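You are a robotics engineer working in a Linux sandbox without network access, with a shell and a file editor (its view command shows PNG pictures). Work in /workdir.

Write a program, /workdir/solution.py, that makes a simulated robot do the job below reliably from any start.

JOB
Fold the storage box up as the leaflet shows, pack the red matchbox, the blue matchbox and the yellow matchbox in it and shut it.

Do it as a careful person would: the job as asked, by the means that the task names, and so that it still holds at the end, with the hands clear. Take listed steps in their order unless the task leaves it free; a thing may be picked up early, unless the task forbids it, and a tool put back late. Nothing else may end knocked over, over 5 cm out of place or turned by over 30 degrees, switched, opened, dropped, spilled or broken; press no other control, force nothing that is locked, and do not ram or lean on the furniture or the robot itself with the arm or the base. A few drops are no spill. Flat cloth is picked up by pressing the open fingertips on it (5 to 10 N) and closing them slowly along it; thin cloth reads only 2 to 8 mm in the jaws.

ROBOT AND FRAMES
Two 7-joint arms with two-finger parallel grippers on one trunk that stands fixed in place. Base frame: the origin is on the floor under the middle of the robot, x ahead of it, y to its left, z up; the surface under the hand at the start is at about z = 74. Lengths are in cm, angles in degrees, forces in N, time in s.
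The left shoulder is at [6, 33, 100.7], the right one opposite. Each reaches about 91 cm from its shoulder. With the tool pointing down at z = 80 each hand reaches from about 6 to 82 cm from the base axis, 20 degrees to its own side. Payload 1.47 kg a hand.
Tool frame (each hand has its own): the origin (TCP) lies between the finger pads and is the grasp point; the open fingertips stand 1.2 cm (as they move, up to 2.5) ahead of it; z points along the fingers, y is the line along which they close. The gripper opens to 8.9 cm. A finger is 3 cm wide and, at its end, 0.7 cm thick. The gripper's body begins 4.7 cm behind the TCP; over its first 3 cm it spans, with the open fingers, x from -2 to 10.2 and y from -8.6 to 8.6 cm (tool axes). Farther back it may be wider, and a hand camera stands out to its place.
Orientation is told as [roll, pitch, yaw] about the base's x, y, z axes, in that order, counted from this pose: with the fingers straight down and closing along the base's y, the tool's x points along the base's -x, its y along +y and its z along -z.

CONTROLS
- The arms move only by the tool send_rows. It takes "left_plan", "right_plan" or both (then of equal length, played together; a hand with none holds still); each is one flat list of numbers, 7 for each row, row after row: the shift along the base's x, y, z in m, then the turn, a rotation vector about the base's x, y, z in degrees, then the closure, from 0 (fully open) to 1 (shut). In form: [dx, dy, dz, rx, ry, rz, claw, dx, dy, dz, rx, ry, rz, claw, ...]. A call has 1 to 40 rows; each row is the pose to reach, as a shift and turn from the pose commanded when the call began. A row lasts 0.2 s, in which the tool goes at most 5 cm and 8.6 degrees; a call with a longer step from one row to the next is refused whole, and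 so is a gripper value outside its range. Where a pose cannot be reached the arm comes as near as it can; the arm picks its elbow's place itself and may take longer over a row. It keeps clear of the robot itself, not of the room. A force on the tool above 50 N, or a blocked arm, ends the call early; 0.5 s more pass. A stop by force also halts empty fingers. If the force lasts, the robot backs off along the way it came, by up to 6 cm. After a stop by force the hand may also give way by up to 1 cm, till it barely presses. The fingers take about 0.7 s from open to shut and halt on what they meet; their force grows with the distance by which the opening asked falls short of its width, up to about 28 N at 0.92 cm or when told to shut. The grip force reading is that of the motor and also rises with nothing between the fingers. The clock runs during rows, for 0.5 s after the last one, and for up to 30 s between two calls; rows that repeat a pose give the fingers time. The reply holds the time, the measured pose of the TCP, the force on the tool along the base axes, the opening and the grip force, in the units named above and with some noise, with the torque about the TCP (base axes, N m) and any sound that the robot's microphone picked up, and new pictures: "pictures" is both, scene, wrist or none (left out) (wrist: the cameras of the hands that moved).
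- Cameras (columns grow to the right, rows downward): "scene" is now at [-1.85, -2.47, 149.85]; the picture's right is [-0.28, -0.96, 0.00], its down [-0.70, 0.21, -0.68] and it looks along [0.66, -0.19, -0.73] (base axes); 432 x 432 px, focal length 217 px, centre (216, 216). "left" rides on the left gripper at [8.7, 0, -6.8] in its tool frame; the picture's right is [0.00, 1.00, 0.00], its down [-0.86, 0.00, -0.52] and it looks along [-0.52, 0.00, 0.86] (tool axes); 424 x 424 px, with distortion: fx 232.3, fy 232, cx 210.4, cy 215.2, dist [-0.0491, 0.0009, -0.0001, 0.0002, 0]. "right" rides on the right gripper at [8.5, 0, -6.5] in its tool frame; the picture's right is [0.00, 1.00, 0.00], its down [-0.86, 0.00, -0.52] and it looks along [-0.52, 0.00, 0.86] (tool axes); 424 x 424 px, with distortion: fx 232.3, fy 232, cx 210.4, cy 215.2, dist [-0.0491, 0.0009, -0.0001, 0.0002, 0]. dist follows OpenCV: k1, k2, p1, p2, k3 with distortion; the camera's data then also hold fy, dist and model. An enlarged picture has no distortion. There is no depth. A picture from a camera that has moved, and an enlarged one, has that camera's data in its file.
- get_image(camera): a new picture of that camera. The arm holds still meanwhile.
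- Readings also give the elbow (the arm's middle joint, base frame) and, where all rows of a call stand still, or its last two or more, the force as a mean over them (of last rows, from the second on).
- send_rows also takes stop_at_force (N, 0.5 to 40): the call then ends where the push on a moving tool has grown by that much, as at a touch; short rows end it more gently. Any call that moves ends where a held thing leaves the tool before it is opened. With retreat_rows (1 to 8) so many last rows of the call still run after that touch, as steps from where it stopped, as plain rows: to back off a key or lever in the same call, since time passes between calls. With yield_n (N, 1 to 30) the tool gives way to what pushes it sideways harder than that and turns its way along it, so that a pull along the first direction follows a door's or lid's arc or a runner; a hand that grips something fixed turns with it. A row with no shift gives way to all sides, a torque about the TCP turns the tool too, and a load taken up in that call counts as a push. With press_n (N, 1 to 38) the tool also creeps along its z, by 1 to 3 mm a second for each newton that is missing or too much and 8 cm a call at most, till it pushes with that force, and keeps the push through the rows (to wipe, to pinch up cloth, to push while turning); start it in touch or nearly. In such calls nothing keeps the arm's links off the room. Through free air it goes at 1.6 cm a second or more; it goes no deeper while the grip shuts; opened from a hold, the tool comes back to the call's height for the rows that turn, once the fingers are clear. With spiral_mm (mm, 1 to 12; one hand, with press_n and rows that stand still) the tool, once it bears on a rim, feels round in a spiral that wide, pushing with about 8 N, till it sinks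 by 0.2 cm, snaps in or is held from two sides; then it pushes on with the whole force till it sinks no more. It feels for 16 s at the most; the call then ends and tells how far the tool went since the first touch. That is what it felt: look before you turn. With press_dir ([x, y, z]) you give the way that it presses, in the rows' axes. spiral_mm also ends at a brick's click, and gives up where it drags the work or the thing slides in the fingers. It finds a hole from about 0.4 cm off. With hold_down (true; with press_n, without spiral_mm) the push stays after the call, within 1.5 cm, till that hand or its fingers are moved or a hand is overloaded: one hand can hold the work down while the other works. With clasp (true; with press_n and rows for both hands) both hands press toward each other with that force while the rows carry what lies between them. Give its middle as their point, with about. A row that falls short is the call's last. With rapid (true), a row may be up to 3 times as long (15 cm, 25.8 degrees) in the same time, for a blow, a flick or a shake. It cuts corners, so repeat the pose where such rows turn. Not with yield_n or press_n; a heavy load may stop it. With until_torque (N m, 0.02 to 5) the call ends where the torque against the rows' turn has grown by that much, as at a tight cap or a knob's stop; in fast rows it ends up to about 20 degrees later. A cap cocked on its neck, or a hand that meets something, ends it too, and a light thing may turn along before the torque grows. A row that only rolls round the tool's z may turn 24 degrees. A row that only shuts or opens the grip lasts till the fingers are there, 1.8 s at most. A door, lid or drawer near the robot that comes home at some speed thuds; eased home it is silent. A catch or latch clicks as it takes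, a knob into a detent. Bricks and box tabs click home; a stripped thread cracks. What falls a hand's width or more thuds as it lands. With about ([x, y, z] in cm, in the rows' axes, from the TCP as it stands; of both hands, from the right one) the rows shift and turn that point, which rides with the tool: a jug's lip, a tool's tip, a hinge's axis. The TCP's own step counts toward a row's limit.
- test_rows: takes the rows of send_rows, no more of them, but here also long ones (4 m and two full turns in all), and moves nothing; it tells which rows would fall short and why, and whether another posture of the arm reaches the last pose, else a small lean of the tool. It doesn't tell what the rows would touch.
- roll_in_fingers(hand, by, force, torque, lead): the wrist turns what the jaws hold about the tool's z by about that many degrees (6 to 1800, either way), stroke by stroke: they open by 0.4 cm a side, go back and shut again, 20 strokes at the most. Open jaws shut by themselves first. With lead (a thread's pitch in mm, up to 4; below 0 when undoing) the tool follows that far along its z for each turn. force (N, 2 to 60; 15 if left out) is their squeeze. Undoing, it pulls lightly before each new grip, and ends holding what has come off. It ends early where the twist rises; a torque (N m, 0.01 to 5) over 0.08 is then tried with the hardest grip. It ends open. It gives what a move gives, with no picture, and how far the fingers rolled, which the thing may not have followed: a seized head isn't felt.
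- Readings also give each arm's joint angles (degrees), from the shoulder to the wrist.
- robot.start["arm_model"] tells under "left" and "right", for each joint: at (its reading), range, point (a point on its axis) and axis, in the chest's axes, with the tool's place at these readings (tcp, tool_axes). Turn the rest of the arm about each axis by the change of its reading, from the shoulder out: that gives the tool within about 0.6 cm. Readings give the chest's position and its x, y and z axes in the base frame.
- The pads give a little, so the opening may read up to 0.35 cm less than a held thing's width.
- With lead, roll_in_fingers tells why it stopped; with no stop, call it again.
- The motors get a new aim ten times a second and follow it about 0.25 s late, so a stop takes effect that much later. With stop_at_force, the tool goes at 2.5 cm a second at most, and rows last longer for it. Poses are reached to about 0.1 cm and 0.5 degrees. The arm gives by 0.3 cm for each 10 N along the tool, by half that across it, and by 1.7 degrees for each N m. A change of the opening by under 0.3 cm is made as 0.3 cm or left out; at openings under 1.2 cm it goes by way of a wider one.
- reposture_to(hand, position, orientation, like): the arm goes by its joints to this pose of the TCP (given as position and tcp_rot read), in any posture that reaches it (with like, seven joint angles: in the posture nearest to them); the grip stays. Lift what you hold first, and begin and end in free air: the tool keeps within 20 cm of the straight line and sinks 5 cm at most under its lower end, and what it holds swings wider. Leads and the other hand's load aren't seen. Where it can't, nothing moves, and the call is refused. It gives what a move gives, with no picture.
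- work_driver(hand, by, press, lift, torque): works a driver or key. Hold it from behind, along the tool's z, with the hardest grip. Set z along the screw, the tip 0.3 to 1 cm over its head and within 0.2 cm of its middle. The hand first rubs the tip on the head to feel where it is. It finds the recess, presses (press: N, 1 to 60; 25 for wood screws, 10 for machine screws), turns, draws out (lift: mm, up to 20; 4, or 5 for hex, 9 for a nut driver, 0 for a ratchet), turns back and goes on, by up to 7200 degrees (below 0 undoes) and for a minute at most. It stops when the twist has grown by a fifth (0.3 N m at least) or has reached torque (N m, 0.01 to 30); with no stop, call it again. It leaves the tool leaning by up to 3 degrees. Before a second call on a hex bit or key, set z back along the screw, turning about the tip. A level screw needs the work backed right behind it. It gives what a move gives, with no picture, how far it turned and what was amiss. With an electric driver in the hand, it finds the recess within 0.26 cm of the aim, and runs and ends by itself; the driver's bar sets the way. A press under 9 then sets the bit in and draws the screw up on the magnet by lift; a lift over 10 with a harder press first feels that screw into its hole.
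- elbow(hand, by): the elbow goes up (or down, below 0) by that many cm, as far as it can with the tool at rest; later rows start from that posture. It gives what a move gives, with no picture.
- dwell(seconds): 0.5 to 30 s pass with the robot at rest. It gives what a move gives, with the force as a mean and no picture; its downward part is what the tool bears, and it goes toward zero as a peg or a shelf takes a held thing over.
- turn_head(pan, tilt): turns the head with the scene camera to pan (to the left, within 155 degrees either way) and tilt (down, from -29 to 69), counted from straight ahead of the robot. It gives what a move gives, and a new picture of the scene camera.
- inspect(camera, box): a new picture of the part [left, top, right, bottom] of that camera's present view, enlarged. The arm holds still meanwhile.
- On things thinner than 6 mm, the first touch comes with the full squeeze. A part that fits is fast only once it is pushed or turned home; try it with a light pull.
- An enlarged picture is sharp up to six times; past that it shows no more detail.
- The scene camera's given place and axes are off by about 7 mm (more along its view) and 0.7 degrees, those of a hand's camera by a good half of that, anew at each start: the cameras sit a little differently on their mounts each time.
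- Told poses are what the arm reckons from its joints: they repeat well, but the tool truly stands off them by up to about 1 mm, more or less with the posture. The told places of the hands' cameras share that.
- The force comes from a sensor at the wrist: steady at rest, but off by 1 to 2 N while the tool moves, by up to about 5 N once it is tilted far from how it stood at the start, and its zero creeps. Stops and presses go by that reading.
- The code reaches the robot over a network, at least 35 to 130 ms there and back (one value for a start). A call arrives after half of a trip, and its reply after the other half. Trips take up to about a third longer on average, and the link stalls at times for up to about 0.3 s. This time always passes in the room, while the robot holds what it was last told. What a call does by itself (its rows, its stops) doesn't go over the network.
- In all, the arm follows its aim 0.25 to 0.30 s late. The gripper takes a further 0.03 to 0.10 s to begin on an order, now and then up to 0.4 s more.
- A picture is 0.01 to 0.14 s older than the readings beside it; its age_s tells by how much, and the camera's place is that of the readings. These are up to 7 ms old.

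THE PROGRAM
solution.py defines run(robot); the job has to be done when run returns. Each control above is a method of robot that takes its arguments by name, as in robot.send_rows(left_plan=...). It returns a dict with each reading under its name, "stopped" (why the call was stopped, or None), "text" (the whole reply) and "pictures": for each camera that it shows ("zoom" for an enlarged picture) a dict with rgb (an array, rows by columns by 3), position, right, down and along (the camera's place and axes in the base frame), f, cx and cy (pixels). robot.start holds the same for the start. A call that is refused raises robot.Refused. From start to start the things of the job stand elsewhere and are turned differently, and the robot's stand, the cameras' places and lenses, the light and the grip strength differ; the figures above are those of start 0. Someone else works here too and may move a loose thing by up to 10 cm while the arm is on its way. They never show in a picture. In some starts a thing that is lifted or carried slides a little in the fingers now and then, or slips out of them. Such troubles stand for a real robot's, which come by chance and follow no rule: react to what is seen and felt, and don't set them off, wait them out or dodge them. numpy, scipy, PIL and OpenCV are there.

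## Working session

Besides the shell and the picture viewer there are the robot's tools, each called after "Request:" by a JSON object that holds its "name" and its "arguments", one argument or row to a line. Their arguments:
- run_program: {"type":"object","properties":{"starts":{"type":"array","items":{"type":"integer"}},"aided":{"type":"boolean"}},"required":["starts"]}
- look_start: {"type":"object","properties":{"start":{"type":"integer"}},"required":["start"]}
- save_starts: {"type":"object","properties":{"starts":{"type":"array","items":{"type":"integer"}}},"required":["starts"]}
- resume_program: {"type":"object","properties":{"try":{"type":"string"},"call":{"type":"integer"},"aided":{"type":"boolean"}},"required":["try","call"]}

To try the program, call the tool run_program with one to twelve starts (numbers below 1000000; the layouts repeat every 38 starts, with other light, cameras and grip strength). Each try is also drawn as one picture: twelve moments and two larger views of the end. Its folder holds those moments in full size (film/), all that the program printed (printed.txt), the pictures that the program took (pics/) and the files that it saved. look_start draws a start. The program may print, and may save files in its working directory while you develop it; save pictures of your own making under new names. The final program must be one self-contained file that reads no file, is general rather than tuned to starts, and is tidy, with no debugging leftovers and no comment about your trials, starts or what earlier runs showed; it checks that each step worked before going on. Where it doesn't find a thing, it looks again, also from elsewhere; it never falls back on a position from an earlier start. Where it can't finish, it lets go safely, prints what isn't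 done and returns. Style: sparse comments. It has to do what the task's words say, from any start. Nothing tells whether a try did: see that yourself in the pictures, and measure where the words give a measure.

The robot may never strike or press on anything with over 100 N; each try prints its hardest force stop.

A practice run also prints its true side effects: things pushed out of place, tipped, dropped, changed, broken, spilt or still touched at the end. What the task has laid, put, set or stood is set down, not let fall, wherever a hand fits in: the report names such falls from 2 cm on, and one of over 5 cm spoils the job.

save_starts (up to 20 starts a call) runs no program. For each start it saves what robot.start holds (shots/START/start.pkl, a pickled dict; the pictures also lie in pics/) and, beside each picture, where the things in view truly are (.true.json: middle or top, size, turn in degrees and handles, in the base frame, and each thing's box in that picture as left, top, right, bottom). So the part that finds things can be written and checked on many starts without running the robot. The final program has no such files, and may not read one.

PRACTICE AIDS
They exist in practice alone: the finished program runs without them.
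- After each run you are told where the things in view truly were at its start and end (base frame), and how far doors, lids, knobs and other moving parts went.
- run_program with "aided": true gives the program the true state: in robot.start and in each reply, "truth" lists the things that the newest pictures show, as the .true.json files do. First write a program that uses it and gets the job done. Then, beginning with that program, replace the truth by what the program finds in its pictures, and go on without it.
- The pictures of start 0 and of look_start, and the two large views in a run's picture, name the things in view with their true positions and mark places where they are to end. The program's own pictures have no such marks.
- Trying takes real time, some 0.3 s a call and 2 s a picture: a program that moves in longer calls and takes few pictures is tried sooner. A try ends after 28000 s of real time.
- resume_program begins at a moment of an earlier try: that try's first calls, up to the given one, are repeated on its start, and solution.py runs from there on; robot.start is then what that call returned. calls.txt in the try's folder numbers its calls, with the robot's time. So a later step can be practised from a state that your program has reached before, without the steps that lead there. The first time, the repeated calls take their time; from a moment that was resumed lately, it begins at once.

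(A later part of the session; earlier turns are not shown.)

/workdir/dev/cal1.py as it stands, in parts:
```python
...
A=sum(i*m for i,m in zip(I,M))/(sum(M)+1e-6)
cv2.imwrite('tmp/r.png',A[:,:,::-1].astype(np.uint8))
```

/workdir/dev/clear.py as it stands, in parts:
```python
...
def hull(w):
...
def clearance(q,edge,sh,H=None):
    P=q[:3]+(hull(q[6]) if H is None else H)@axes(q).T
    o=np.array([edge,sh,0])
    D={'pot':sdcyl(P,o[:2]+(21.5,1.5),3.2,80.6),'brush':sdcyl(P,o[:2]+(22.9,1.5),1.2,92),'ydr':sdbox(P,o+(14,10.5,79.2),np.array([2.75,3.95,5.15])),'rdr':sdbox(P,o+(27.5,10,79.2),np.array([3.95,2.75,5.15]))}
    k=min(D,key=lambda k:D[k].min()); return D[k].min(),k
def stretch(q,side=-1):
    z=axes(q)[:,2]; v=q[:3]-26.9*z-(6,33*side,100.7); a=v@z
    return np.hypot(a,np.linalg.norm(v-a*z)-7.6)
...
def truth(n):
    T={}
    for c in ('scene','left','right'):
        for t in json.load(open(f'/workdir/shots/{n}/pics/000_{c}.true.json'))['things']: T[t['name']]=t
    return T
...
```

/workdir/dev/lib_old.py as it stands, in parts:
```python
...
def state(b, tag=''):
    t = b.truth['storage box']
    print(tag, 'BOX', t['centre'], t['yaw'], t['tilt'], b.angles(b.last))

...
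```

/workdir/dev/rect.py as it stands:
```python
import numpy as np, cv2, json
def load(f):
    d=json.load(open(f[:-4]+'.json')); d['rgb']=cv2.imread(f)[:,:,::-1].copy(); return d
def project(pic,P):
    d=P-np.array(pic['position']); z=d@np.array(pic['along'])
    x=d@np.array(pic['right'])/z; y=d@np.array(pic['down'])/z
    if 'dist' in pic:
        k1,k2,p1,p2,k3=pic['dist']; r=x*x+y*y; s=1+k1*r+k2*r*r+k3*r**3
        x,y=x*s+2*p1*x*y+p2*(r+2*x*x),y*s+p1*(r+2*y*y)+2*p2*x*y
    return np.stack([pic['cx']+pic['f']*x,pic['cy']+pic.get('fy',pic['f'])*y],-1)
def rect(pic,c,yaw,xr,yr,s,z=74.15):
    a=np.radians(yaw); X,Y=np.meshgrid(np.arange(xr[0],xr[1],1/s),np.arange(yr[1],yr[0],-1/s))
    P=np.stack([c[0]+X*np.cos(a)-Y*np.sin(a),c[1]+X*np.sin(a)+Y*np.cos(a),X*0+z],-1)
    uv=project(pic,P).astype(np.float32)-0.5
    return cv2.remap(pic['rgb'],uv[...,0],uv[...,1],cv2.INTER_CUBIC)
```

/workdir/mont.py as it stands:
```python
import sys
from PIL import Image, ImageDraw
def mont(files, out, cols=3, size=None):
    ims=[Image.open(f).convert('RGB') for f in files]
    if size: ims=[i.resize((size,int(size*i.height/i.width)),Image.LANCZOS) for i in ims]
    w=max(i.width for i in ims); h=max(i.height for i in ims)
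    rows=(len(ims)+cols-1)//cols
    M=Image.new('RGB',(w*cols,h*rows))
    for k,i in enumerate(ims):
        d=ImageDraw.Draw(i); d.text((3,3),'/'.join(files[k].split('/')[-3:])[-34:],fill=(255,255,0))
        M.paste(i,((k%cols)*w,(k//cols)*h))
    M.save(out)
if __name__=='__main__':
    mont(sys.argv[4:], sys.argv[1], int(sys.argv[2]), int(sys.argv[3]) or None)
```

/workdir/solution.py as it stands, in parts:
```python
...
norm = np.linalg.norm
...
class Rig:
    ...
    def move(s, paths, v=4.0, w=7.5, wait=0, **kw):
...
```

```bash
cd /workdir; mkdir -p src; cat > src/a_core.py <<'E'
"""Folds the mailer box, packs the three matchboxes in it and shuts it.

Lengths are in cm and angles in degrees. A hand pose is [tip x, y, z, lean x, lean y, yaw, opening].
The box frame has X to the right, Y toward the lid and its origin under the middle of the floor;
a side s is 1 for the right and -1 for the left.
"""
import re

import cv2
import numpy as np
from numpy.linalg import norm
from scipy import ndimage
from scipy.optimize import least_squares
from scipy.spatial.transform import Rotation

TABLE = 74.0
OPEN = 8.88
DOWN = np.diag([-1.0, 1.0, -1.0])
HAND = {1: 'right', -1: 'left'}
COLOURS = ('blue', 'red', 'yellow')
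MATCHBOX = np.array([5.4, 3.8, 1.7])


class Trouble(Exception):
    pass


def vec(*values):
    return np.array(values, float)


def sin(a):
    return np.sin(np.radians(a))


def cos(a):
    return np.cos(np.radians(a))


def turn(*v):
    return Rotation.from_rotvec(np.radians(v)).as_matrix()


def rotvec(matrix):
    return np.degrees(Rotation.from_matrix(matrix).as_rotvec())


def wrap(a, period=360):
    return (a + period / 2) % period - period / 2


# ---------------------------------------------------------------- hands

def tip_ahead(width):
    return np.sqrt(5.5 ** 2 - (width / 2 - 0.86) ** 2) - 2.97


def tool_axes(q):
    return turn(-q[4], q[3], 0) @ turn(0, 0, q[5]) @ DOWN


def tool_pose(q):
    axes = tool_axes(q)
    return q[:3] - axes[:, 2] * tip_ahead(q[6]), axes


def pose_of(tip, axes, near_yaw, width):
    a = np.cross([0, 0, 1], -axes[:, 2])
    a *= np.degrees(np.arccos(np.clip(-axes[2, 2], -1, 1))) / max(norm(a), 1e-9)
    yaw = near_yaw + rotvec(turn(*-a) @ axes @ DOWN @ turn(0, 0, -near_yaw))[2]
    return vec(*tip, a[1], -a[0], yaw, width)


def shifted(q, by=(0, 0, 0), width=None):
    return vec(*(q[:3] + by), *q[3:6], q[6] if width is None else width)


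def raised(q, height, width=None):
    return shifted(q, (0, 0, height), width)


class Frame:
    """Where the box stands; turned is 0 when its lid points straight away from the robot."""

    def __init__(self, x, y, turned):
        self.origin, self.turned, self.axes = vec(x, y, TABLE), turned, turn(0, 0, turned - 90)

    def way(self, *v):
        return self.axes @ v

    def at(self, *p):
        return self.origin + self.axes @ p

    def local(self, p):
        return (p - self.origin) @ self.axes

    def pose(self, p, lean=(0, 0), yaw=0, width=0):
        return vec(*self.at(*p), *self.way(*lean, 0)[:2], yaw + self.turned, width)

    def finger(self, p, lean, yaw, width, side):
        """The pose that puts the tip of the finger on the given side at p."""
        q = self.pose(p, lean, yaw, width)
        across = tool_axes(q)[:, 1]
        return shifted(q, -across * np.sign(across @ self.way(*side)) * width / 2)


class Arms:
    def __init__(self, robot):
        self.robot, self.last, self.pose = robot, robot.start, {}
        for hand in HAND.values():
            self.pose[hand] = vec(0, 0, 0, 0, 0, 145, OPEN)
            self.sync(hand)

    def measured(self, hand):
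        axes = Rotation.from_euler('xyz', self.last[hand + '_tcp_rot'], degrees=True).as_matrix() @ DOWN
        return vec(*self.last[hand + '_position']), axes

    def sync(self, hand):
        point, axes = self.measured(hand)
        yaw, width = self.pose[hand][5:]
        self.pose[hand] = pose_of(point + axes[:, 2] * tip_ahead(width), axes, yaw, width)

    def width(self, hand):
        return self.last[hand + '_grip_width']

    def force(self, hand):
        return vec(*self.last[hand + '_wrist_force'])

    def tip(self, hand):
        point, axes = self.measured(hand)
        return point + axes[:, 2] * tip_ahead(self.width(hand))

    def rows(self, hand, path, step, swing):
        rows, start = [], self.pose[hand]
        for goal in path:
            poses = [tool_pose(start + (goal - start) * f) for f in np.linspace(0, 1, 9)]
            need = [max(norm(b[0] - a[0]) / step, norm(rotvec(b[1] @ a[1].T)) / swing) for a, b in zip(poses, poses[1:])]
            n = int(np.ceil(max(8 * max(need), abs(goal[6] - start[6]) / 2.5, 1) - 1e-6))
            rows += [start + (goal - start) * k / n for k in range(1, n + 1)]
            start = goal
        return rows

    def plan(self, hand, rows):
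        point, axes = tool_pose(self.pose[hand])
        numbers = []
        for q in rows:
            p, a = tool_pose(q)
            numbers += [*(p - point) / 100, *rotvec(a @ axes.T), np.clip(1 - q[6] / OPEN, 0, 1)]
        return {hand + '_plan': [float(x) for x in numbers]}

    def go(self, hand, *path, step=4.0, swing=7.5, wait=0, **options):
        """Moves through the poses, by at most step and swing a row; tells whether a touch ended the move."""
        rows = self.rows(hand, path, step, swing)
        rows += [rows[-1]] * wait
        while rows:
            part = rows[:40]
            self.last = self.robot.send_rows(**self.plan(hand, part), **options)
            self.pose[hand], text = part[-1], self.last['text']
            (point, axes), (aim, aim_axes) = self.measured(hand), tool_pose(part[-1])
            off, skew = norm(point - aim), norm(rotvec(axes @ aim_axes.T))
            short = 'out of reach' in text or norm(self.force(hand)) < 4 and (off > 0.15 or skew > 1)
            if self.last['stopped'] or 'press_n' in options or short:
                self.sync(hand)
            if not self.last['stopped']:
                rows = rows[40:]
            elif 'left the tool' in text:
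                done = int(re.search(r'stopped in row (\d+)', text).group(1))
                rows = self.rows(hand, rows[min(done, len(rows) - 1):], 4.8, 8.2)
            elif 'stop_at_force' in options:
                return True
            else:
                raise Trouble('the %s hand was stopped' % hand)
        return False

    def by(self, hand, shift=(0, 0, 0), width=None, **options):
        return self.go(hand, shifted(self.pose[hand], shift, width), **options)

    def dwell(self, seconds):
        self.last = self.robot.dwell(seconds=seconds)

    def press(self, hand, q, force):
        self.go(hand, raised(q, 5), raised(q, 1))
        self.by(hand, (0, 0, -1.8), step=0.3, stop_at_force=2)
        self.by(hand, press_n=force, hold_down=True, press_dir=[0, 0, -1], wait=2)

E
cat > src/c_moves.py <<'E'

# ---------------------------------------------------------------- poses at the box

HALF = 5.35
GRIP = 3.8


def outward(s):
    """The yaw that turns the hand's camera to side s."""
    return 180 - 90 * s


def slanted(box, s, p, lean=45):
    return box.pose((s * p[0], p[1], p[2]), (s * lean, 0))


def front_grip(box, s, width=0, tipped=0, out=0):
    """The pinch on the front wall, with the box tipped onto its edge on side s."""
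    x, z = 8.57 - GRIP, 2.0 * cos(out)
    p = (s * (8.57 - x * cos(tipped) + z * sin(tipped)), -HALF - 2 * sin(out) - width / 12,
         (x + 0.35) * sin(tipped) + z * cos(tipped))
    return box.pose(p, (s * tipped, -out), outward(s), width)


def lid_grip(box, width, back=0):
    return box.pose((-8.0 - back * sin(27), HALF, 12.4 + back * cos(27)), (-27, 0), 270, width)


def side_jaws(box, s, x, z, lean, width, back=8):
    """Jaws across the wall on side s, with the inner finger's tip at x, z."""
    axes = box.axes @ turn(0, s * lean, 0) @ turn(back, 0, 0) @ turn(0, 0, 90) @ DOWN
    tip = box.at(s * (x + width / 2 * cos(lean)), -0.4, z - width / 2 * sin(lean))
    return pose_of(tip, axes, box.turned, width)


def under_side(box, s, angle, radius, width=0):
    return side_jaws(box, s, 8.9 + radius * cos(angle), radius * sin(angle), 45, width)


def rolling(box, s, angle):
    """The inner finger rolls the inner wall over by the angle while the outer one backs the outer wall."""
    radius = 2.75 - 0.4 * min(angle / 100, 1)
    hinge, radius = (8.57, radius) if angle <= 90 else (8.1, radius - 0.47)
    off = 0.1 + 0.59 * sin(max(45 - angle, 0))
    x, z = hinge - radius * sin(angle) + off * cos(angle), 5.65 + radius * cos(angle) + off * sin(angle)
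    lean = min(45, (180 - angle) / 2)
    return side_jaws(box, s, x, z, lean, 4.1 if angle < 90 else (8.72 - x) / cos(lean))


def closing(box, s, angle, z, lean):
    x = 8.1 - (0.1 + (5.45 - z) * sin(180 - angle)) / cos(180 - angle)
    return side_jaws(box, s, x, z + 0.2, lean, (8.62 - x) / cos(lean))


def behind_flap(box, s, hinge, angle, radius, z, end=1, lean=45):
    """A finger behind a flap on an upright crease at the back (end 1) or front (end -1), folded by the angle."""
    y = 5.45 - radius * sin(angle) + 1.55 * np.clip((90 - angle) / 25, -1, 1)
    return slanted(box, s, (hinge + radius * cos(angle), end * y, z), lean)


def corner_at(box, y, z, edge):
    return slanted(box, 1, (3, y - edge * 1.55, z + 0.38), 40)


def on_lid(box, angle, radius, off=0.1):
    return corner_at(box, HALF - radius * sin(angle) + off * cos(angle), 5.45 + radius * cos(angle) + off * sin(angle), -1)


def on_tuck(box, angle, bend, radius, off=0.1, edge=1):
    total = angle + bend
    return corner_at(box, HALF - 10.4 * sin(angle) - radius * sin(total) + off * cos(total),
                     5.45 + 10.4 * cos(angle) + radius * cos(total) + off * sin(total), edge)

E
cat > src/d_fold.py <<'E'

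# ---------------------------------------------------------------- the job

class Job:
    def __init__(self, robot):
        self.robot, self.arms = robot, Arms(robot)
        self.box = self.angles = None

    def rest(self, s, yaw=None):
        pose = self.arms.pose[HAND[s]]
        goal = self.box.pose((s * 22, -5, 17), (s * 20, 0), yaw or 0)
        first = vec(*goal[:5], pose[5], 0)
        self.arms.go(HAND[s], first, *([] if yaw is None else [goal]))

    def look(self):
        arms, box = self.arms, self.box
        self.rest(-1)
        over = box.pose((0, -1, 23.5), (0, 11), 0, OPEN)
        if self.box.local(arms.pose['right'][:3])[2] < 20:
            self.rest(1)
        arms.go('right', over, wait=1)
        self.measure()

    def pinch(self, s):
        arms, hand = self.arms, HAND[s]
        self.rest(s, outward(s))
        arms.go(hand, raised(front_grip(self.box, s, 5), 9), front_grip(self.box, s, 5), wait=1)
        arms.go(hand, *[front_grip(self.box, s, w) for w in (3, 1.5, 0)], wait=3)
        if not 0.08 < arms.width(hand) < 0.5:
            raise Trouble('the front wall is not in the fingers')

    def let_go(self, s):
        self.arms.go(HAND[s], front_grip(self.box, s, 3), wait=2)
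        self.arms.by(HAND[s], (0, 0, 8))

    def front_wall(self):
        arms, box = self.arms, self.box

        def pad(angle, depth, out=0):
            lean = min(27, 90 - angle)
            p = (-GRIP, -HALF - 0.1 - 5.25 * cos(angle) + depth * sin(lean) - out, 0.1 + 5.3 * sin(angle) - depth * cos(lean))
            return box.finger(p, (0, -lean), 270, OPEN, (0, -1, 0))

        def over(angle):
            return box.finger((-GRIP, -HALF - 4.3 * cos(angle), 0.2 + 4.3 * sin(angle)), (0, 0), 270, OPEN, (0, -1, 0))

        self.rest(1, 90)
        self.rest(-1, 270)
        arms.press('right', box.pose((5.5, 1.5, 0.6), (22, 8), 90), 15)
        arms.go('left', raised(pad(0, -3, 0.9), 10))
        arms.go('left', pad(0, -3, 0.9), pad(0, 2.2, 0.9), step=2)
        arms.go('left', *[pad(a, 2.2 - a / 75) for a in (0, 10, 20, 35, 50, 63, 76, 90)],
                *[over(a) for a in (105, 120, 132, 144, 153)], step=1.5)
        arms.dwell(12)
        arms.go('left', over(110), raised(over(80), 4))
        self.rest(-1)
        arms.by('right', (1, 0, 8))

    def crease_back(self):
        arms, box = self.arms, self.box

        def arc(a):
            return box.pose((GRIP, HALF - 10.7 * cos(a) + 2 * sin(0.6 * a), 10.7 * sin(a) + 2 * cos(0.6 * a)), (0, 0.6 * a), 90)

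        self.pinch(1)
        self.rest(-1, 270)
        arms.press('left', box.pose((-6, 9.0, 0.6), (-27, 5), 270), 6)
        arms.go('right', *[arc(a) for a in range(10, 61, 10)], step=1.5, wait=12)
        arms.go('left', box.pose((-10, 10, 6), (-27, 5), 270), box.pose((-18, 3, 18), (-20, 0), 270))
        arms.go('right', *[arc(a) for a in range(50, -1, -10)], step=2)
        self.let_go(1)

    def back_wall(self):
        arms, box = self.arms, self.box

        def wing(a):
            if a < 90:
                return slanted(box, 1, (9.5, 6.9 + 13.2 * cos(a), max(1.2, 13.2 * sin(a) - 3.8)))
            return slanted(box, 1, (9.5, 6.9 + 9.5 * cos(a), 9.5 * sin(a) + 0.3))

        def wall(a):
            return slanted(box, 1, (5.5, 7.05 + 4.5 * cos(a), 4.5 * sin(a) + 0.2))

        self.rest(1, 0)
        self.rest(-1, 270)
        arms.press('left', box.pose((-17.5, 0, 0.2), (-5, 0), 270, 6), 15)
        arms.go('right', *[slanted(box, 1, p) for p in ((18, 18.5, 7), (14.5, 18.5, 1.2), (9.5, 18.5, 1.2))], step=3)
        arms.go('right', *[wing(a) for a in (30, 45, 60, 75, 90, 105)], *[wall(a) for a in (105, 120, 135)], step=2)
        arms.go('right', *[wall(a) for a in (145, 151, 156)], step=0.5)
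        arms.dwell(12)
        arms.go('right', *[wall(a) for a in (130, 110, 90, 70)], slanted(box, 1, (18, 11, 9)), step=3)
        arms.by('left', (0, 0, 8))

    def ear(self, s, end, most):
        arms, box, hand = self.arms, self.box, HAND[s]

        def at(angle, radius=3.1):
            return behind_flap(box, s, 8.8, angle, radius, 1.6, end)

        start = slanted(box, s, (12.3, end * 8.5, 1.6))
        arms.go(hand, shifted(start, box.way(s * 4, 0, 7)), start)
        arms.go(hand, at(0, 3.7), at(25, 3.6), at(50, 3.3), *[at(a) for a in (70, 90, 115, most)], step=1.5, wait=4)
        arms.go(hand, at(110), at(80), shifted(at(80), box.way(s * 7, 0, 6)))

    def nudge(self, s):
        arms, box, hand = self.arms, self.box, HAND[s]
        arms.go(hand, slanted(box, s, (15, 9, 8)), slanted(box, s, (13, 9.5, 6)), slanted(box, s, (6.5, 9.5, 4.2)))
        arms.go(hand, slanted(box, s, (6.5, 6.75, 4.2)), step=1.5, wait=5)
        arms.go(hand, slanted(box, s, (6.5, 9, 4.2)), slanted(box, s, (16, 9, 8)))

    def ears(self, s):
        self.rest(s, 0)
        self.pinch(-s)
        self.ear(s, 1, 165)
        self.ear(s, -1, 162)
        self.nudge(s)
        self.let_go(-s)

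    def outer_wall(self, s):
        arms, box, hand, other = self.arms, self.box, HAND[s], HAND[-s]
        self.rest(s, 0)
        self.pinch(-s)
        arms.go(other, front_grip(box, -s, 0, 12, 3))
        arms.go(hand, slanted(box, s, (22.5, -1.5, 7)))
        arms.go(hand, slanted(box, s, (22.5, -1.5, 1)), slanted(box, s, (17.5, -1.5, 1)), step=2)
        arms.go(other, front_grip(box, -s, 0, 0, 2))
        arms.go(hand, *[under_side(box, s, a, r) for a, r in ((25, 8.5), (45, 8.2), (65, 8), (78, 7), (87, 4.5))], step=1.5, wait=15)
        arms.go(hand, *[under_side(box, s, a, r) for a, r in ((75, 6), (55, 8), (35, 9), (30, 13))], step=3)
        self.let_go(-s)

    def inner_wall(self, s):
        arms, box, hand = self.arms, self.box, HAND[s]
        self.rest(s, 0)
        self.pinch(-s)
        arms.go(HAND[-s], front_grip(box, -s, 0, 0, 2))
        arms.go(hand, under_side(box, s, 28, 14), under_side(box, s, 22, 9))
        arms.go(hand, under_side(box, s, 45, 8.2), under_side(box, s, 65, 8), under_side(box, s, 78, 8.2, 4.2), step=1.5)
        arms.go(hand, *[rolling(box, s, a) for a in range(0, 111, 10)], step=0.6, swing=4)
        for angle, z, lean in ((130, 3.0, 15), (145, 2.1, 8), (158, 1.8, 4), (170, 1.9, 2), (180, 2.0, 0)):
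            arms.go(hand, closing(box, s, angle, z, lean), step=0.4, swing=4, wait=2)
        for _ in range(3):
            arms.by(hand, width=0, wait=5)
            heard = arms.last['text']
            arms.by(hand, width=2.5, wait=3)
            arms.by(hand, (0, 0, 5.5))
            arms.go(hand, side_jaws(box, s, 8.2, 7, 0, 0, 5), wait=2)
            arms.by(hand, (0, 0, -2), step=0.2, stop_at_force=10)
            heard += arms.last['text']
            arms.by(hand, (0, 0, 3))
            if 'click' in heard:
                break
            arms.go(hand, side_jaws(box, s, 7.05, 7, 0, 2.5), side_jaws(box, s, 7.05, 2.2, 0, 2.5), wait=1)
        arms.by(hand, (0, 0, 4))
        self.let_go(-s)

    def wing(self, s):
        arms, box, hand = self.arms, self.box, HAND[s]

        def at(angle):
            return behind_flap(box, s, 8.25, angle, 2.9, 8.9, 1, 55)

        start = slanted(box, s, (11.3, 8.5, 8.9), 55)
        arms.go(hand, shifted(start, box.way(s * 5, -6, 3)), shifted(start, box.way(s * 5, 0, 0)), start)
        arms.go(hand, *[at(a) for a in (0, 25, 50, 70, 90, 115, 140, 162)], step=1.5)
        arms.dwell(8)
        arms.go(hand, at(130), at(100), at(80), shifted(at(80), box.way(s * 7, 0, 3)))

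    def tuck(self):
        arms, box = self.arms, self.box

        def at(bend, off=0.1):
            return on_tuck(box, 0, bend, 3.6, off, np.clip((bend - 90) / 12, -1, 1))

        start = at(0, 1.5)
        arms.go('right', shifted(start, box.way(14, -5, 0)), shifted(start, box.way(10, 0, 0)), start)
        arms.go('right', *[at(a) for a in (0, 25, 50, 78, 90, 102, 118)], step=1.5, wait=3)
        arms.go('right', at(100), at(80), at(45), shifted(at(45), box.way(10, 0, 2)))

    def right_flaps(self):
        arms, box = self.arms, self.box
        self.rest(1, 0)
        self.rest(-1, 270)
        arms.go('left', lid_grip(box, 4, 9), lid_grip(box, 4), wait=1)
        arms.by('left', width=0, wait=4)
        self.wing(1)
        self.tuck()
        arms.by('left', width=4, wait=2)
        arms.go('left', lid_grip(box, 4, 9))

    def left_flap(self):
        self.rest(-1, 0)
        self.pinch(1)
        self.wing(-1)
        self.let_go(1)

    def shut(self):
        arms, box = self.arms, self.box
        self.rest(1, 0)
        self.rest(-1, 270)
        arms.press('left', box.pose((-8.1 - 1.55 * cos(25), 0, 5.55 - sin(25)), (-25, 0), 270, 6), 12)
        start = on_lid(box, 0, 9.5, 1.5)
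        arms.go('right', shifted(start, box.way(12, 0, 0)), start)
        arms.go('right', *[on_lid(box, a, 9.5) for a in (0, 15, 30, 45, 60, 72, 84)], step=2.5, wait=5)
        arms.go('right', on_lid(box, 72, 9.5), on_lid(box, 58, 10.4), on_tuck(box, 58, 62, 0), step=2.5)
        for part in (((60, 63, 1.5), (62, 67, 2.9)), ((60, 85, 3),), ((55, 100, 3), (54, 112, 3)), ((61, 112, 3),), ((69, 109, 3),)):
            arms.go('right', *[on_tuck(box, *p) for p in part], step=1.5)
        arms.by('right', box.way(0, -2, 0.5))
        arms.by('right', (0, 0, 6))
        arms.go('right', on_lid(box, 60, 9.5, 0.3), *[on_lid(box, a, 9.5) for a in (65, 75, 84)], step=1.5)
        arms.by('right', (0, 0, -1.6), step=0.3, stop_at_force=12)
        arms.by('right', (0, 0, 8))
        arms.by('left', box.way(-4, 0, 9))

    def drag(self, goal):
        arms, box = self.arms, self.box
        way, spin = goal.origin - box.origin, goal.turned - box.turned
        part = min(1, 6 / max(norm(way), 1e-6), 20 / max(abs(spin), 1e-6))
        way, spin = way * part, spin * part
        pivot = vec(0, 3, 0)
        way = Frame(*(box.origin + way)[:2], box.turned + spin).at(*pivot) - box.at(*pivot)
        start = vec(*(box.at(*pivot) - 0.55 * way), 0, 0, 30 - 0.65 * spin, OPEN)
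        arms.go('right', raised(start, 6), raised(start, 1.2))
        arms.by('right', (0, 0, -2), step=0.3, stop_at_force=1.5)
        arms.by('right', press_n=4, wait=2)
        arms.go('right', arms.pose['right'] + vec(*2.1 * way, 0, 0, 1.3 * spin, 0), step=0.8, swing=2, press_n=4)
        arms.by('right', (0, 0, 3))
E
cat > src/x_dbg.py <<'E'

import pickle, os, time
np.set_printoptions(precision=2, suppress=True, linewidth=200)
KNOWN = ('t:', 'left_', 'right_', 'chest', 'head pan')
def extra(r): return " ".join(l.replace("the force on the tool changed by as much as was asked; the commanded pose now lies on the row's line, as far along as the tool got", "touch") for l in r["text"].split("\n") if not l.startswith(KNOWN) and "joints allow" not in l and "stops so far" not in l)[:200]
def short(n): return ''.join(w[0] for w in n[12:].split()).upper()
class Spy:
    def __init__(s, robot, n=0):
        s.r, s.n, s.start, s.Refused, s.truth, s.log, s.seen, s.tag = robot, n, robot.start, robot.Refused, {}, [], {}, ''
        s.out = open('trace.txt', 'w'); s.job = None; s.note(robot.start)
    def note(s, r):
        for t in r.get('truth', []) or []: s.truth[t['name']] = t; s.seen[t['name']] = s.n
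    def __getattr__(s, name):
        f = getattr(s.r, name)
        def call(**kw):
            s.n += 1; r = f(**kw); s.note(r); e = extra(r)
            if name == 'send_rows':
                h = 'left' if 'left_plan' in kw else 'right'
                F = s.job.box if s.job and s.job.box else Frame(0, 0, 90)
                ax = Rotation.from_euler('xyz', r[h + '_tcp_rot'], degrees=True).as_matrix() @ DOWN
                tip = r[h + '_position'] + ax[:, 2] * tip_ahead(r[h + '_grip_width'])
                s.out.write('%d %s t%.0f %s tip%s F%s w%.2f %s\n' % (s.n, s.tag, r['t'], h[0], F.local(tip).round(1), (r[h + '_wrist_force'] @ F.axes).round(1), r[h + '_grip_width'], e)); s.out.flush()
                if e.strip() and not e.endswith('touch'): print('   ', s.n, s.tag, h[0], e[:150])
            return r
        return call
    def angles(s, since=0): return {short(k): t['now'] for k, t in s.truth.items() if 'now' in t and k.startswith('storage box') and s.seen[k] >= since}
    def frame(s):
        t = s.truth['storage box']; return Frame(t['centre'][0], t['centre'][1], t['yaw'] + 90)
    def snap(s, c=None, half=42):
        pic = SCENE; c = s.frame().origin + vec(2, 0, 3) if c is None else c
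        d = c - pic['position']; z = d @ pic['along']
        u, v = pic['cx'] + pic['f'] * (d @ pic['right']) / z, pic['cy'] + pic['f'] * (d @ pic['down']) / z
        return s.inspect(camera='scene', box=[int(u - half), int(v - half), int(u - half) + 2 * half, int(v - half) + 2 * half])
    def say(s, since=0):
        t = s.truth['storage box']
        return '%s %s tilt%s ' % (t['centre'][:2], t['yaw'] + 90, t['tilt']) + ' '.join('%s=%.0f' % kv for kv in sorted(s.angles(since).items()) if abs(kv[1]) > 0.6)
SCENE = {}
def begin(robot, state=None):
    spy = Spy(robot); job = Job(spy); spy.job = job
    if state:
        d = pickle.load(open('/workdir/runs/%s/state_%d.pkl' % state, 'rb')); spy.n = state[1]
        SCENE.update(d.pop('scene')); spy.truth.update({**d.pop('truth'), **spy.truth}); spy.seen = {k: 0 for k in spy.truth}; job.arms.pose = d.pop('pose')
        for k, v in d.items(): setattr(job, k, Frame(*v[1:]) if isinstance(v, tuple) and len(v) == 4 and isinstance(v[0], str) and v[0] == 'F' else v)
    else: SCENE.update({k: v for k, v in robot.start['pictures']['scene'].items() if k != 'rgb'})
    rows = job.arms.rows
    def logged(hand, path, *a):
        out = rows(hand, path, *a); spy.log += [(spy.n + 1, spy.tag, hand, q) for q in out]; return out
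    job.arms.rows = logged
    return spy, job
def mark(spy, tag):
    job = spy.job; spy.tag = tag
    d = {k: ('F', *v.origin[:2], v.turned) if isinstance(v, Frame) else v for k, v in vars(job).items() if k not in ('robot', 'arms', 'eyes') and not callable(v)}
    pickle.dump(dict(d, pose=job.arms.pose, scene=SCENE, truth=spy.truth), open('state_%d.pkl' % spy.n, 'wb'))
    pickle.dump(spy.log, open('poses.pkl', 'wb'))
    print('#', spy.n, tag, 't%.0f' % job.arms.last['t'])
E
cat > src/t1.py <<'E'
def run(robot):
    spy, job = begin(robot); arms = job.arms
    job.box = spy.frame(); F = job.box
    arms.go('left', vec(30, 20, 100, 0, 0, 0, OPEN))
    spy.get_image(camera='scene')
    for q in (F.pose((0, 4, 24), (0, 11), 0, OPEN), F.pose((0, 4, 22), (0, 0), 90, OPEN), F.pose((0, 4, 22), (0, 0), 180, OPEN),
              vec(68, -8, 95, 0, -10, 70, OPEN), vec(58, -8, 95, 0, 0, 70, OPEN), vec(60, -58, 95, 0, 0, 0, OPEN)):
        print(spy.test_rows(**arms.plan('right', [q]))['text'][:400])
        arms.go('right', q, wait=1); spy.get_image(camera='right')
    r = spy.test_rows(**arms.plan('right', [vec(70, -8, 80, 0, 0, 0, 0), vec(90, -8, 80, 0, 0, 0, 0)])); print(r)
    t = spy.truth['red matchbox']; print(t)
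    c = vec(*t['centre'][:2], 75.7)
    q = vec(*c, -15, -35, 170, 0)
    q = raised(q, tool_pose(q)[1][2, 0].__abs__() * 1.55 + 0.35)
    arms.go('right', vec(68, -15, 92, -15, -35, 170, 0), shifted(q, (0, -6, 6)), raised(q, 1.2)); spy.get_image(camera='right'); spy.snap(c)
    arms.by('right', (0, 0, -2), step=0.2, stop_at_force=1.5); arms.by('right', press_n=3, press_dir=[0, 0, -1], wait=2)
    for k in range(3):
        arms.by('right', (0, -2, 0), step=0.5, press_n=3, press_dir=[0, 0, -1]); spy.snap(c); print(arms.tip('right'), arms.force('right'), spy.truth['red matchbox'])
    arms.by('right', (0, -3, 6)); mark(spy, 'end')
E
cat > mk.sh <<'E'
#!/bin/sh
cat src/[a-e]_*.py src/x_dbg.py "$@" > solution.py
E
./mk.sh src/t1.py; python3 -c "import solution"
```

```text
(no output)
```

Request:
{"name": "run_program", "arguments": {
  "starts": [4],
  "aided": true
}}

```text
start 4: the program ran to its end; ended at 38 s after 33 calls; force stops 0; side effects: none; picture: runs/039_start4/film.png
truly, at the start (base frame, cm): storage box middle [63.0, -24.2, 74.1], turned -58.0 degrees; red matchbox middle [78.1, -0.3, 74.8], turned 7.0 degrees; storage box inside top [63.3, -24.0, 74.2], turned -58.0 degrees; blue matchbox middle [66.3, -48.7, 74.8], turned 126.0 degrees; yellow matchbox middle [83.6, -7.4, 75.0], turned -58.0 degrees; storage box right front ear middle [61.9, -37.4, 74.1], turned to -0.0 degrees (shut 90.0, open 0.0); storage box front wall middle [56.2, -28.5, 74.1], turned to 0.0 degrees (shut 90.0, open 0.0); short paste brush middle [69.4, 1.5, 83.6], turned -90.0 degrees; yellow little drawer middle [61.0, 10.5, 79.2], turned 0.0 degrees; storage box right outer wall middle [68.9, -33.8, 74.1], turned to -0.0 degrees (shut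 90.0, open 0.0); storage box left front ear middle [50.6, -19.3, 74.1], turned to -0.0 degrees (shut 90.0, open 0.0); storage box right wall top middle [70.5, -36.3, 74.1], turned to -0.0 degrees (shut 90.0, open 0.0); storage box left inner wall middle [53.9, -9.7, 74.1], turned to 0.0 degrees (shut 90.0, open 0.0); storage box right inner wall middle [72.0, -38.7, 74.1], turned to 0.0 degrees (shut 90.0, open 0.0); storage box left wall top middle [55.4, -12.1, 74.1], turned to 0.0 degrees (shut 90.0, open 0.0); glue pot middle [68.5, 1.5, 77.3], turned -90.0 degrees
truly, at the end (base frame, cm): storage box middle [62.3, -26.0, 74.1], turned -60.0 degrees; red matchbox middle [78.0, -5.9, 74.8], turned 12.0 degrees; storage box inside top [62.7, -25.8, 74.2], turned -60.0 degrees; blue matchbox middle [66.3, -48.7, 74.8], turned 126.0 degrees; yellow matchbox middle [83.6, -9.3, 75.0], turned -48.0 degrees; storage box left lid wing middle [71.4, -9.4, 74.1], turned to 0.0 degrees (shut 90.0, open 0.0); storage box tuck flap middle [82.7, -14.2, 74.1], turned to -0.0 degrees (shut 90.0, open 0.0); storage box lid middle [76.1, -18.0, 74.1], turned to 0.0 degrees (shut 90.0, open 0.0); short paste brush middle [69.4, 1.5, 83.6], turned -90.0 degrees; storage box left back ear middle [63.8, -12.8, 74.1], turned to 0.0 degrees (shut 90.0, open 0.0); storage box back wall middle [69.3, -21.9, 74.1], turned to -0.0 degrees (shut 90.0, open 0.0); glue pot middle [68.5, 1.5, 77.3], turned -90.0 degrees; storage box right lid wing middle [81.2, -26.3, 74.1], turned to 0.0 degrees (shut 90.0, open 0.0); red little drawer middle [74.5, 10.0, 79.2], turned -86.0 degrees; storage box right back ear middle [74.5, -31.3, 74.1], turned to 0.0 degrees (shut 90.0, open 0.0); storage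 box left outer wall middle [56.6, -16.2, 74.1], turned to -0.0 degrees (shut 90.0, open 0.0)
truly, parts that move: storage box right front ear turns from 90 (shut) to 0 (open) degrees: -0 at the start, -0 to -0 on the way, -0 at the end; storage box front wall turns from 90 (shut) to 0 (open) degrees: 0 at the start, 0 to 0 on the way, 0 at the end; storage box right outer wall turns from 90 (shut) to 0 (open) degrees: -0 at the start, -0 to -0 on the way, -0 at the end; storage box left front ear turns from 90 (shut) to 0 (open) degrees: -0 at the start, -0 to -0 on the way, -0 at the end; storage box right wall top turns from 90 (shut) to 0 (open) degrees: -0 at the start, -0 to -0 on the way, -0 at the end; storage box left inner wall turns from 90 (shut) to 0 (open) degrees: 0 at the start, 0 to 0 on the way, 0 at the end; storage box right inner wall turns from 90 (shut) to 0 (open) degrees: 0 at the start, 0 to 0 on the way, 0 at the end; storage box left wall top turns from 90 (shut) to 0 (open) degrees: 0 at the start, 0 to 0 on the way, -0 at the end
 1.7], 'yaw': 126.0, 'tilt': 0, 'foot_top_z': [74.0, 75.7]}, {'name': 'yellow matchbox', 'centre': [83.6, -7.4, 75.0], 'size': [5.4, 3.8, 1.7], 'yaw': -58.0, 'tilt': 5, 'foot_top_z': [74.0, 76.1]}, {'name': 'storage box right front ear', 'centre': [61.9, -37.4, 74.1], 'handles': [[63.2, -38.8, 74.1]], 'moves': 'turns', 'axis': [-0.85, -0.53, 0.0], 'pivot': [60.5, -35.6, 74.1], 'now': -0.0, 'shut_open': [90.0, 0.0]}, {'name': 'storage box right inner wall', 'centre': [72.0, -38.7, 74.1], 'handles': [[73.0, -40.3, 74.1]], 'moves': 'turns', 'axis': [-0.85, -0.53, 0.0], 'pivot': [70.6, -36.5, 74.1], 'now': 0.0, 'shut_open': [90.0, 0.0]}, {'name': 'storage box right wall top', 'centre': [70.5, -36.3, 74.1], 'moves': 'turns',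 'axis': [-0.85, -0.53, 0.0], 'pivot': [70.4, -36.1, 74.1], 'now': -0.0, 'shut_open': [90.0, 0.0]}, {'name': 'storage box right outer wall', 'centre': [68.9, -33.8, 74.1], 'moves': 'turns', 'axis': [-0.85, -0.53, 0.0], 'pivot': [67.5, -31.5, 74.1], 'now': -0.0, 'shut_open': [90.0, 0.0]}, {'name': 'storage box front wall', 'centre': [56.2, -28.5, 74.1], 'moves': 'turns', 'axis': [-0.53, 0.85, 0.0], 'pivot': [58.4, -27.0, 74.1], 'now': 0.0, 'shut_open': [90.0, 0.0]}, {'name': 'yellow little drawer', 'centre': [61.0, 10.5, 79.2], 'size': [5.5, 7.9, 10.3], 'yaw': 0.0, 'tilt': 0, 'foot_top_z': [74.0, 84.3]}, {'name': 'storage box right back ear', 'centre': [75.3, -29.1, 74.1], 'handles': [[75.9, -30.9, 74.1]], 'moves': 'turns', 'axis': [-0.85, -0.53, 0.0], 'pivot': [74.3, -27.0, 74.1], 'now': 0.0, 'shut_open': [90.0, 0.0]}, {'name': 'green round tray', 'centre': [60.5, -91.6, 75.2], 'size': [8.2, 11.0, 2.4], 'yaw': 174.0, 'tilt': 0, 'foot_top_z': [74.0, 76.4]}, {'name': 'orange round tray', 'centre': [49.7, -91.6, 75.2], 'size': [8.2, 11.0, 2.4], 'yaw': -168.0, 'tilt': 0, 'foot_top_z': [74.0, 76.4]}], 'pictures': {}}
{'name': 'red matchbox', 'centre': [78.1, -0.3, 74.8], 'size': [5.4, 3.8, 1.7], 'yaw': 7.0, 'tilt': 0, 'foot_top_z': [74.0, 75.7]}
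[78.16 -2.34 76.25] [1.  0.9 2.7] {'name': 'red matchbox', 'centre': [78.1, -2.1, 74.8], 'size': [5.4, 3.8, 1.7], 'yaw': 7.0, 'tilt': 0, 'foot_top_z': [74.0, 75.7]}
[78.12 -4.24 76.24] [0.5 1.7 2.6] {'name': 'red matchbox', 'centre': [78.1, -3.9, 74.8], 'size': [5.4, 3.8, 1.7], 'yaw': 10.0, 'tilt': 0, 'foot_top_z': [74.0, 75.7]}
[78.12 -6.28 76.25] [0.4 1.3 3.1] {'name': 'red matchbox', 'centre': [78.0, -5.8, 74.8], 'size': [5.4, 3.8, 1.7], 'yaw': 12.0, 'tilt': 0, 'foot_top_z': [74.0, 75.7]}
# 33 end t38
```

```bash
cd /workdir; R=runs/039_start4; ls $R $R/pics | grep -v json | tr '\n' ' '; cut -c1-420 $R/printed.txt | head -24; python3 mont.py tmp/m.png 4 424 $R/pics/00[1-9]*.png $R/pics/0[1-2]*_right.png
```

```text
runs/039_start4: calls.txt film film.png pics poses.pkl printed.txt solution.py state_33.pkl trace.txt  runs/039_start4/pics: 000_left.png 000_right.png 000_scene.png 002_scene.png 005_right.png 009_right.png 012_right.png 016_right.png 019_right.png 023_right.png 027_right.png 028_zoom.png 033_zoom.png 035_zoom.png 037_zoom.png every row is in reach
every row is in reach
every row is in reach
every row is in reach
every row is in reach
every row is in reach
{'stopped': None, 'text': 'right hand would fall short: row 1, 2 (row 1: joint 7 at its end (1 is at the shoulder); short by 0.6 cm and 0.0 degrees; no clear posture reaches the last pose from here)', 'right hand would fall short': 'row 1, 2 (row 1: joint 7 at its end (1 is at the shoulder); short by 0.6 cm and 0.0 degrees; no clear posture reaches the last pose from here)', 'truth': [{'name': 'storage box', 'centre'
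{'name': 'red matchbox', 'centre': [78.1, -0.3, 74.8], 'size': [5.4, 3.8, 1.7], 'yaw': 7.0, 'tilt': 0, 'foot_top_z': [74.0, 75.7]}
[78.16 -2.34 76.25] [1.  0.9 2.7] {'name': 'red matchbox', 'centre': [78.1, -2.1, 74.8], 'size': [5.4, 3.8, 1.7], 'yaw': 7.0, 'tilt': 0, 'foot_top_z': [74.0, 75.7]}
[78.12 -4.24 76.24] [0.5 1.7 2.6] {'name': 'red matchbox', 'centre': [78.1, -3.9, 74.8], 'size': [5.4, 3.8, 1.7], 'yaw': 10.0, 'tilt': 0, 'foot_top_z': [74.0, 75.7]}
[78.12 -6.28 76.25] [0.4 1.3 3.1] {'name': 'red matchbox', 'centre': [78.0, -5.8, 74.8], 'size': [5.4, 3.8, 1.7], 'yaw': 12.0, 'tilt': 0, 'foot_top_z': [74.0, 75.7]}
# 33 end t38
```

View /workdir/tmp/m.png

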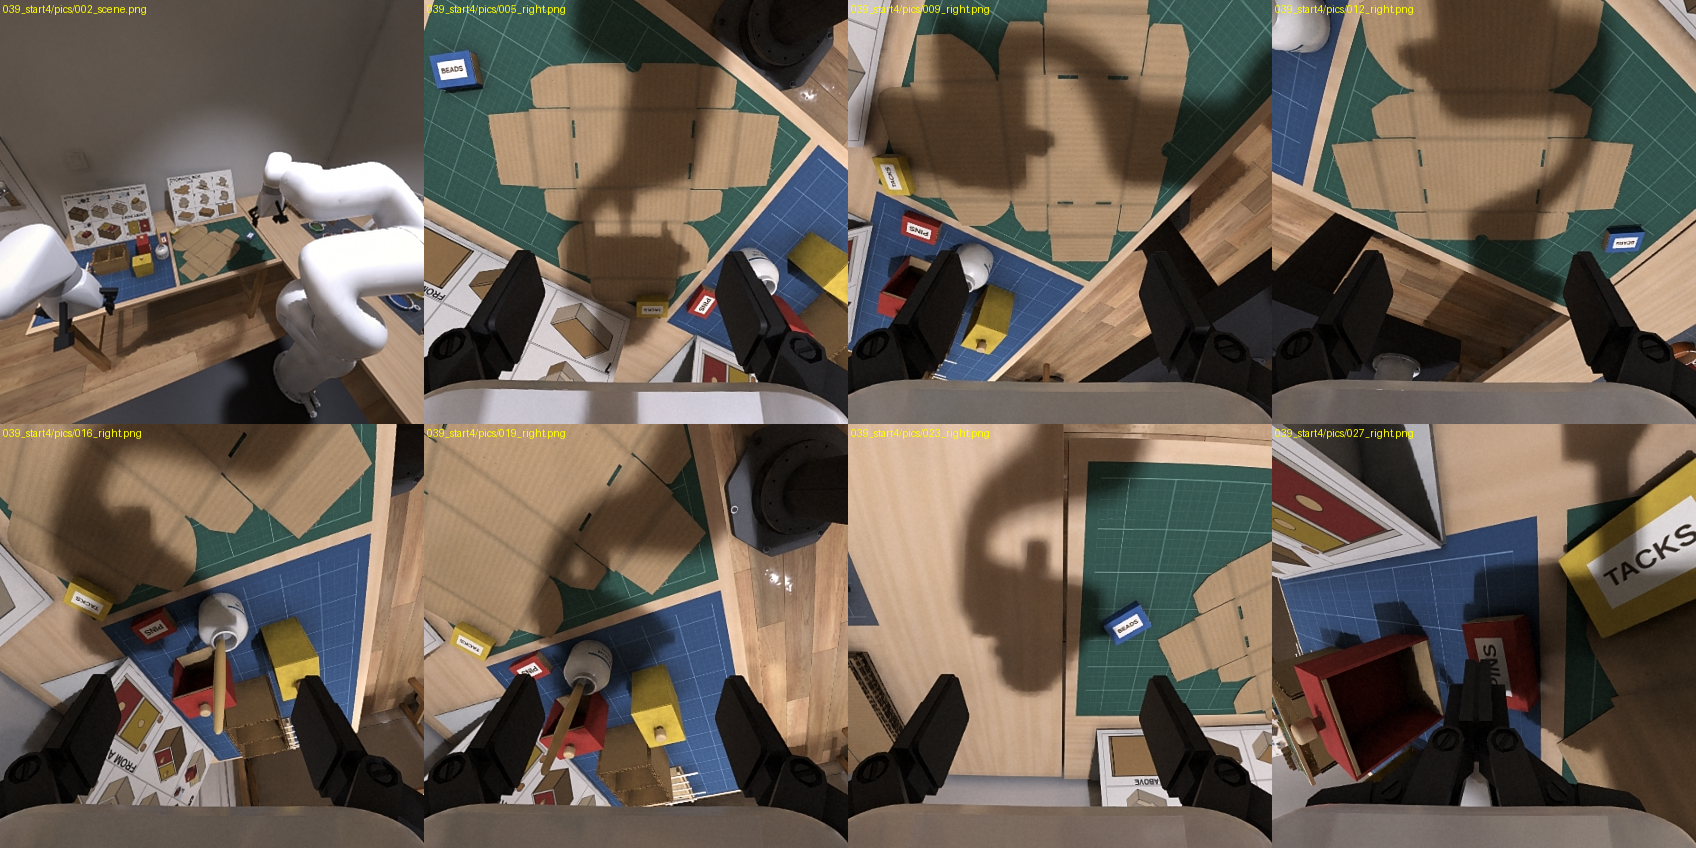

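```bash
cd /workdir; cat > dev/clear2.py <<'E'
import sys; sys.path.insert(0,'dev')
from clear import *
H=hull(0)
def cands(c):
    for yaw in range(40,201,20):
        for mag in (25,32,39,46):
            for d in range(-160,-59,10):
                l=mag*np.array([np.cos(np.radians(d)),np.sin(np.radians(d))])
                q=np.array([*c,76.2,*l,yaw,0]); P=H@axes(q).T
                q[2]=75.7-P[:27,2].min()
                if (P[H[:,2]<-4,2]+q[2]).min()<76.4: continue
                yield q,P
base=[(q,P) for q,P in cands((0,0))]; print(len(base))
for k in (0,0.3,0.6,1.0):
    cost=[(P[P[:,2]<18][:,1]+k*abs(P[P[:,2]<18][:,0])).max() for q,P in base]; order=np.argsort(cost,kind='stable')
    print('k',k,[ (base[i][0][3:6].round().tolist(),round(cost[i],1)) for i in order[:3]])
    for edge,sh in ((47,0),(47,5),(37,5),(27,0)):
        s=''
        for y in (2,-1,-4):
            for x in (12,15,21.5,28,30,33,36):
                if np.hypot(x-21.5,y-1.5)<5.5: s+='   - '; continue
                for i in order:
                    q=base[i][0]+np.array([edge+x,y+sh,0,0,0,0,0])
                    if stretch(q)<64: s+='%4.1f '%clearance(q,edge,sh,H)[0]; break
                else: s+=' far '
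            s+='| '
        print(edge,sh,s)
E
python3 dev/clear2.py
```

```text
309
k 0 [([0.0, -46.0, 180.0], np.float64(0.4)), ([8.0, -45.0, 180.0], np.float64(0.5)), ([-8.0, -45.0, 180.0], np.float64(0.5))]
47 0  2.2  1.8    -  1.8  2.9  3.4  3.9 |  4.3  2.2    -  2.2  4.0  5.6  5.8 |  6.2  3.9  1.9  3.9  5.3  7.3  8.0 | 
47 5  2.2  1.8    -  0.9  1.8  2.2  0.9 |  4.3  2.2    -  2.1  4.0  5.6  4.4 |  6.2  3.9  1.9  3.9  5.3  7.3  8.0 | 
37 5  2.2  1.8    -  1.8  3.8  4.8  5.7 |  4.3  2.2    -  2.2  4.1  7.0  8.4 |  6.2  3.9  1.9  3.9  5.4  8.0 10.7 | 
27 0  2.2  1.8    -  1.8  3.8  4.8  5.7 |  4.3  2.2    -  2.2  4.1  7.0  8.4 |  6.2  3.9  1.9  3.9  5.4  8.0 10.7 | 
k 0.3 [([0.0, -46.0, 180.0], np.float64(0.9)), ([0.0, -39.0, 180.0], np.float64(0.9)), ([8.0, -45.0, 180.0], np.float64(1.0))]
47 0  2.2  1.8    -  1.8  2.9  3.4  4.1 |  4.3  2.2    -  2.2  4.0  4.7  5.8 |  6.2  3.9  1.9  3.9  5.3  6.2  8.1 | 
47 5  2.2  1.8    -  0.9  0.6  1.6  1.0 |  4.3  2.2    -  2.1  4.0  4.7  4.4 |  6.2  3.9  1.9  3.9  5.3  6.2  8.1 | 
37 5  2.2  1.8    -  1.8  3.8  4.8  5.7 |  4.3  2.2    -  2.2  4.1  7.0  8.4 |  6.2  3.9  1.9  3.9  5.4  8.0 10.7 | 
27 0  2.2  1.8    -  1.8  3.8  4.8  5.7 |  4.3  2.2    -  2.2  4.1  7.0  8.4 |  6.2  3.9  1.9  3.9  5.4  8.0 10.7 | 
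k 0.6 [([-8.0, -45.0, 180.0], np.float64(1.4)), ([0.0, -46.0, 160.0], np.float64(1.5)), ([8.0, -45.0, 160.0], np.float64(1.6))]
47 0  3.0  1.7    -  0.9  2.9  3.5  3.9 |  5.1  2.2    -  2.1  4.0  5.7  5.9 |  6.3  4.0  1.9  3.8  5.3  7.9  8.0 | 
47 5  3.0  1.7    -  0.9  1.5  1.7  1.0 |  5.1  2.2    -  2.1  4.0  5.7  4.4 |  6.3  4.0  1.9  3.8  5.3  7.9  8.0 | 
37 5  3.0  1.7    -  0.9  2.9  4.5  5.6 |  5.1  2.2    -  2.1  4.0  6.7  8.3 |  6.3  4.0  1.9  3.8  5.3  7.9 10.7 | 
27 0  3.0  1.7    -  0.9  2.9  4.5  5.6 |  5.1  2.2    -  2.1  4.0  6.7  8.3 |  6.3  4.0  1.9  3.8  5.3  7.9 10.7 | 
k 1.0 [([-8.0, -45.0, 140.0], np.float64(2.0)), ([7.0, -38.0, 40.0], np.float64(2.3)), ([-7.0, -38.0, 140.0], np.float64(2.3))]
47 0  3.5  1.7    -  1.5  2.9  3.5  3.8 |  5.2  2.5    -  2.1  4.0  5.7  5.7 |  6.7  4.5  1.3  3.8  5.4  7.9  8.2 | 
47 5  3.5  1.7    -  1.5  1.5  2.1  1.5 |  5.2  2.5    -  2.1  4.0  5.7  4.3 |  6.7  4.5  1.3  3.8  5.4  7.9  8.2 | 
37 5  3.5  1.7    -  1.5  2.9  4.2  5.6 |  5.2  2.5    -  2.1  4.0  6.9  8.1 |  6.7  4.5  1.3  3.8  5.4  7.9 10.7 | 
27 0  3.5  1.7    -  1.5  2.9  4.2  5.6 |  5.2  2.5    -  2.1  4.0  6.9  8.1 |  6.7  4.5  1.3  3.8  5.4  7.9 10.7 | 
```

```bash
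cd /workdir; cat > tmp/a.py <<'E'
import sys; sys.path.insert(0,'dev')
from rect import *
out=[]
for f in ('runs/039_start4/pics/005_right.png','runs/039_start4/pics/023_right.png','runs/039_start4/pics/002_scene.png'):
    p=load(f); s=7
    I=rect(p,(0,0),-90,(-25,85),(40,115),s,74.0).copy()
    for x in range(40,115,10): cv2.line(I,(0,(115-x)*s),(20,(115-x)*s),(255,255,0)); cv2.putText(I,str(x),(22,(115-x)*s+4),0,.4,(255,255,0))
    for y in range(-80,25,10): cv2.line(I,((25-y)*s,0),((25-y)*s,12),(255,255,0)); cv2.putText(I,str(y),((25-y)*s-8,24),0,.4,(255,255,0))
    out.append(I)
cv2.imwrite('tmp/r.png',np.hstack(out)[:,:,::-1][:,:,:])
E
python3 tmp/a.py
```

```text
(no output)
```

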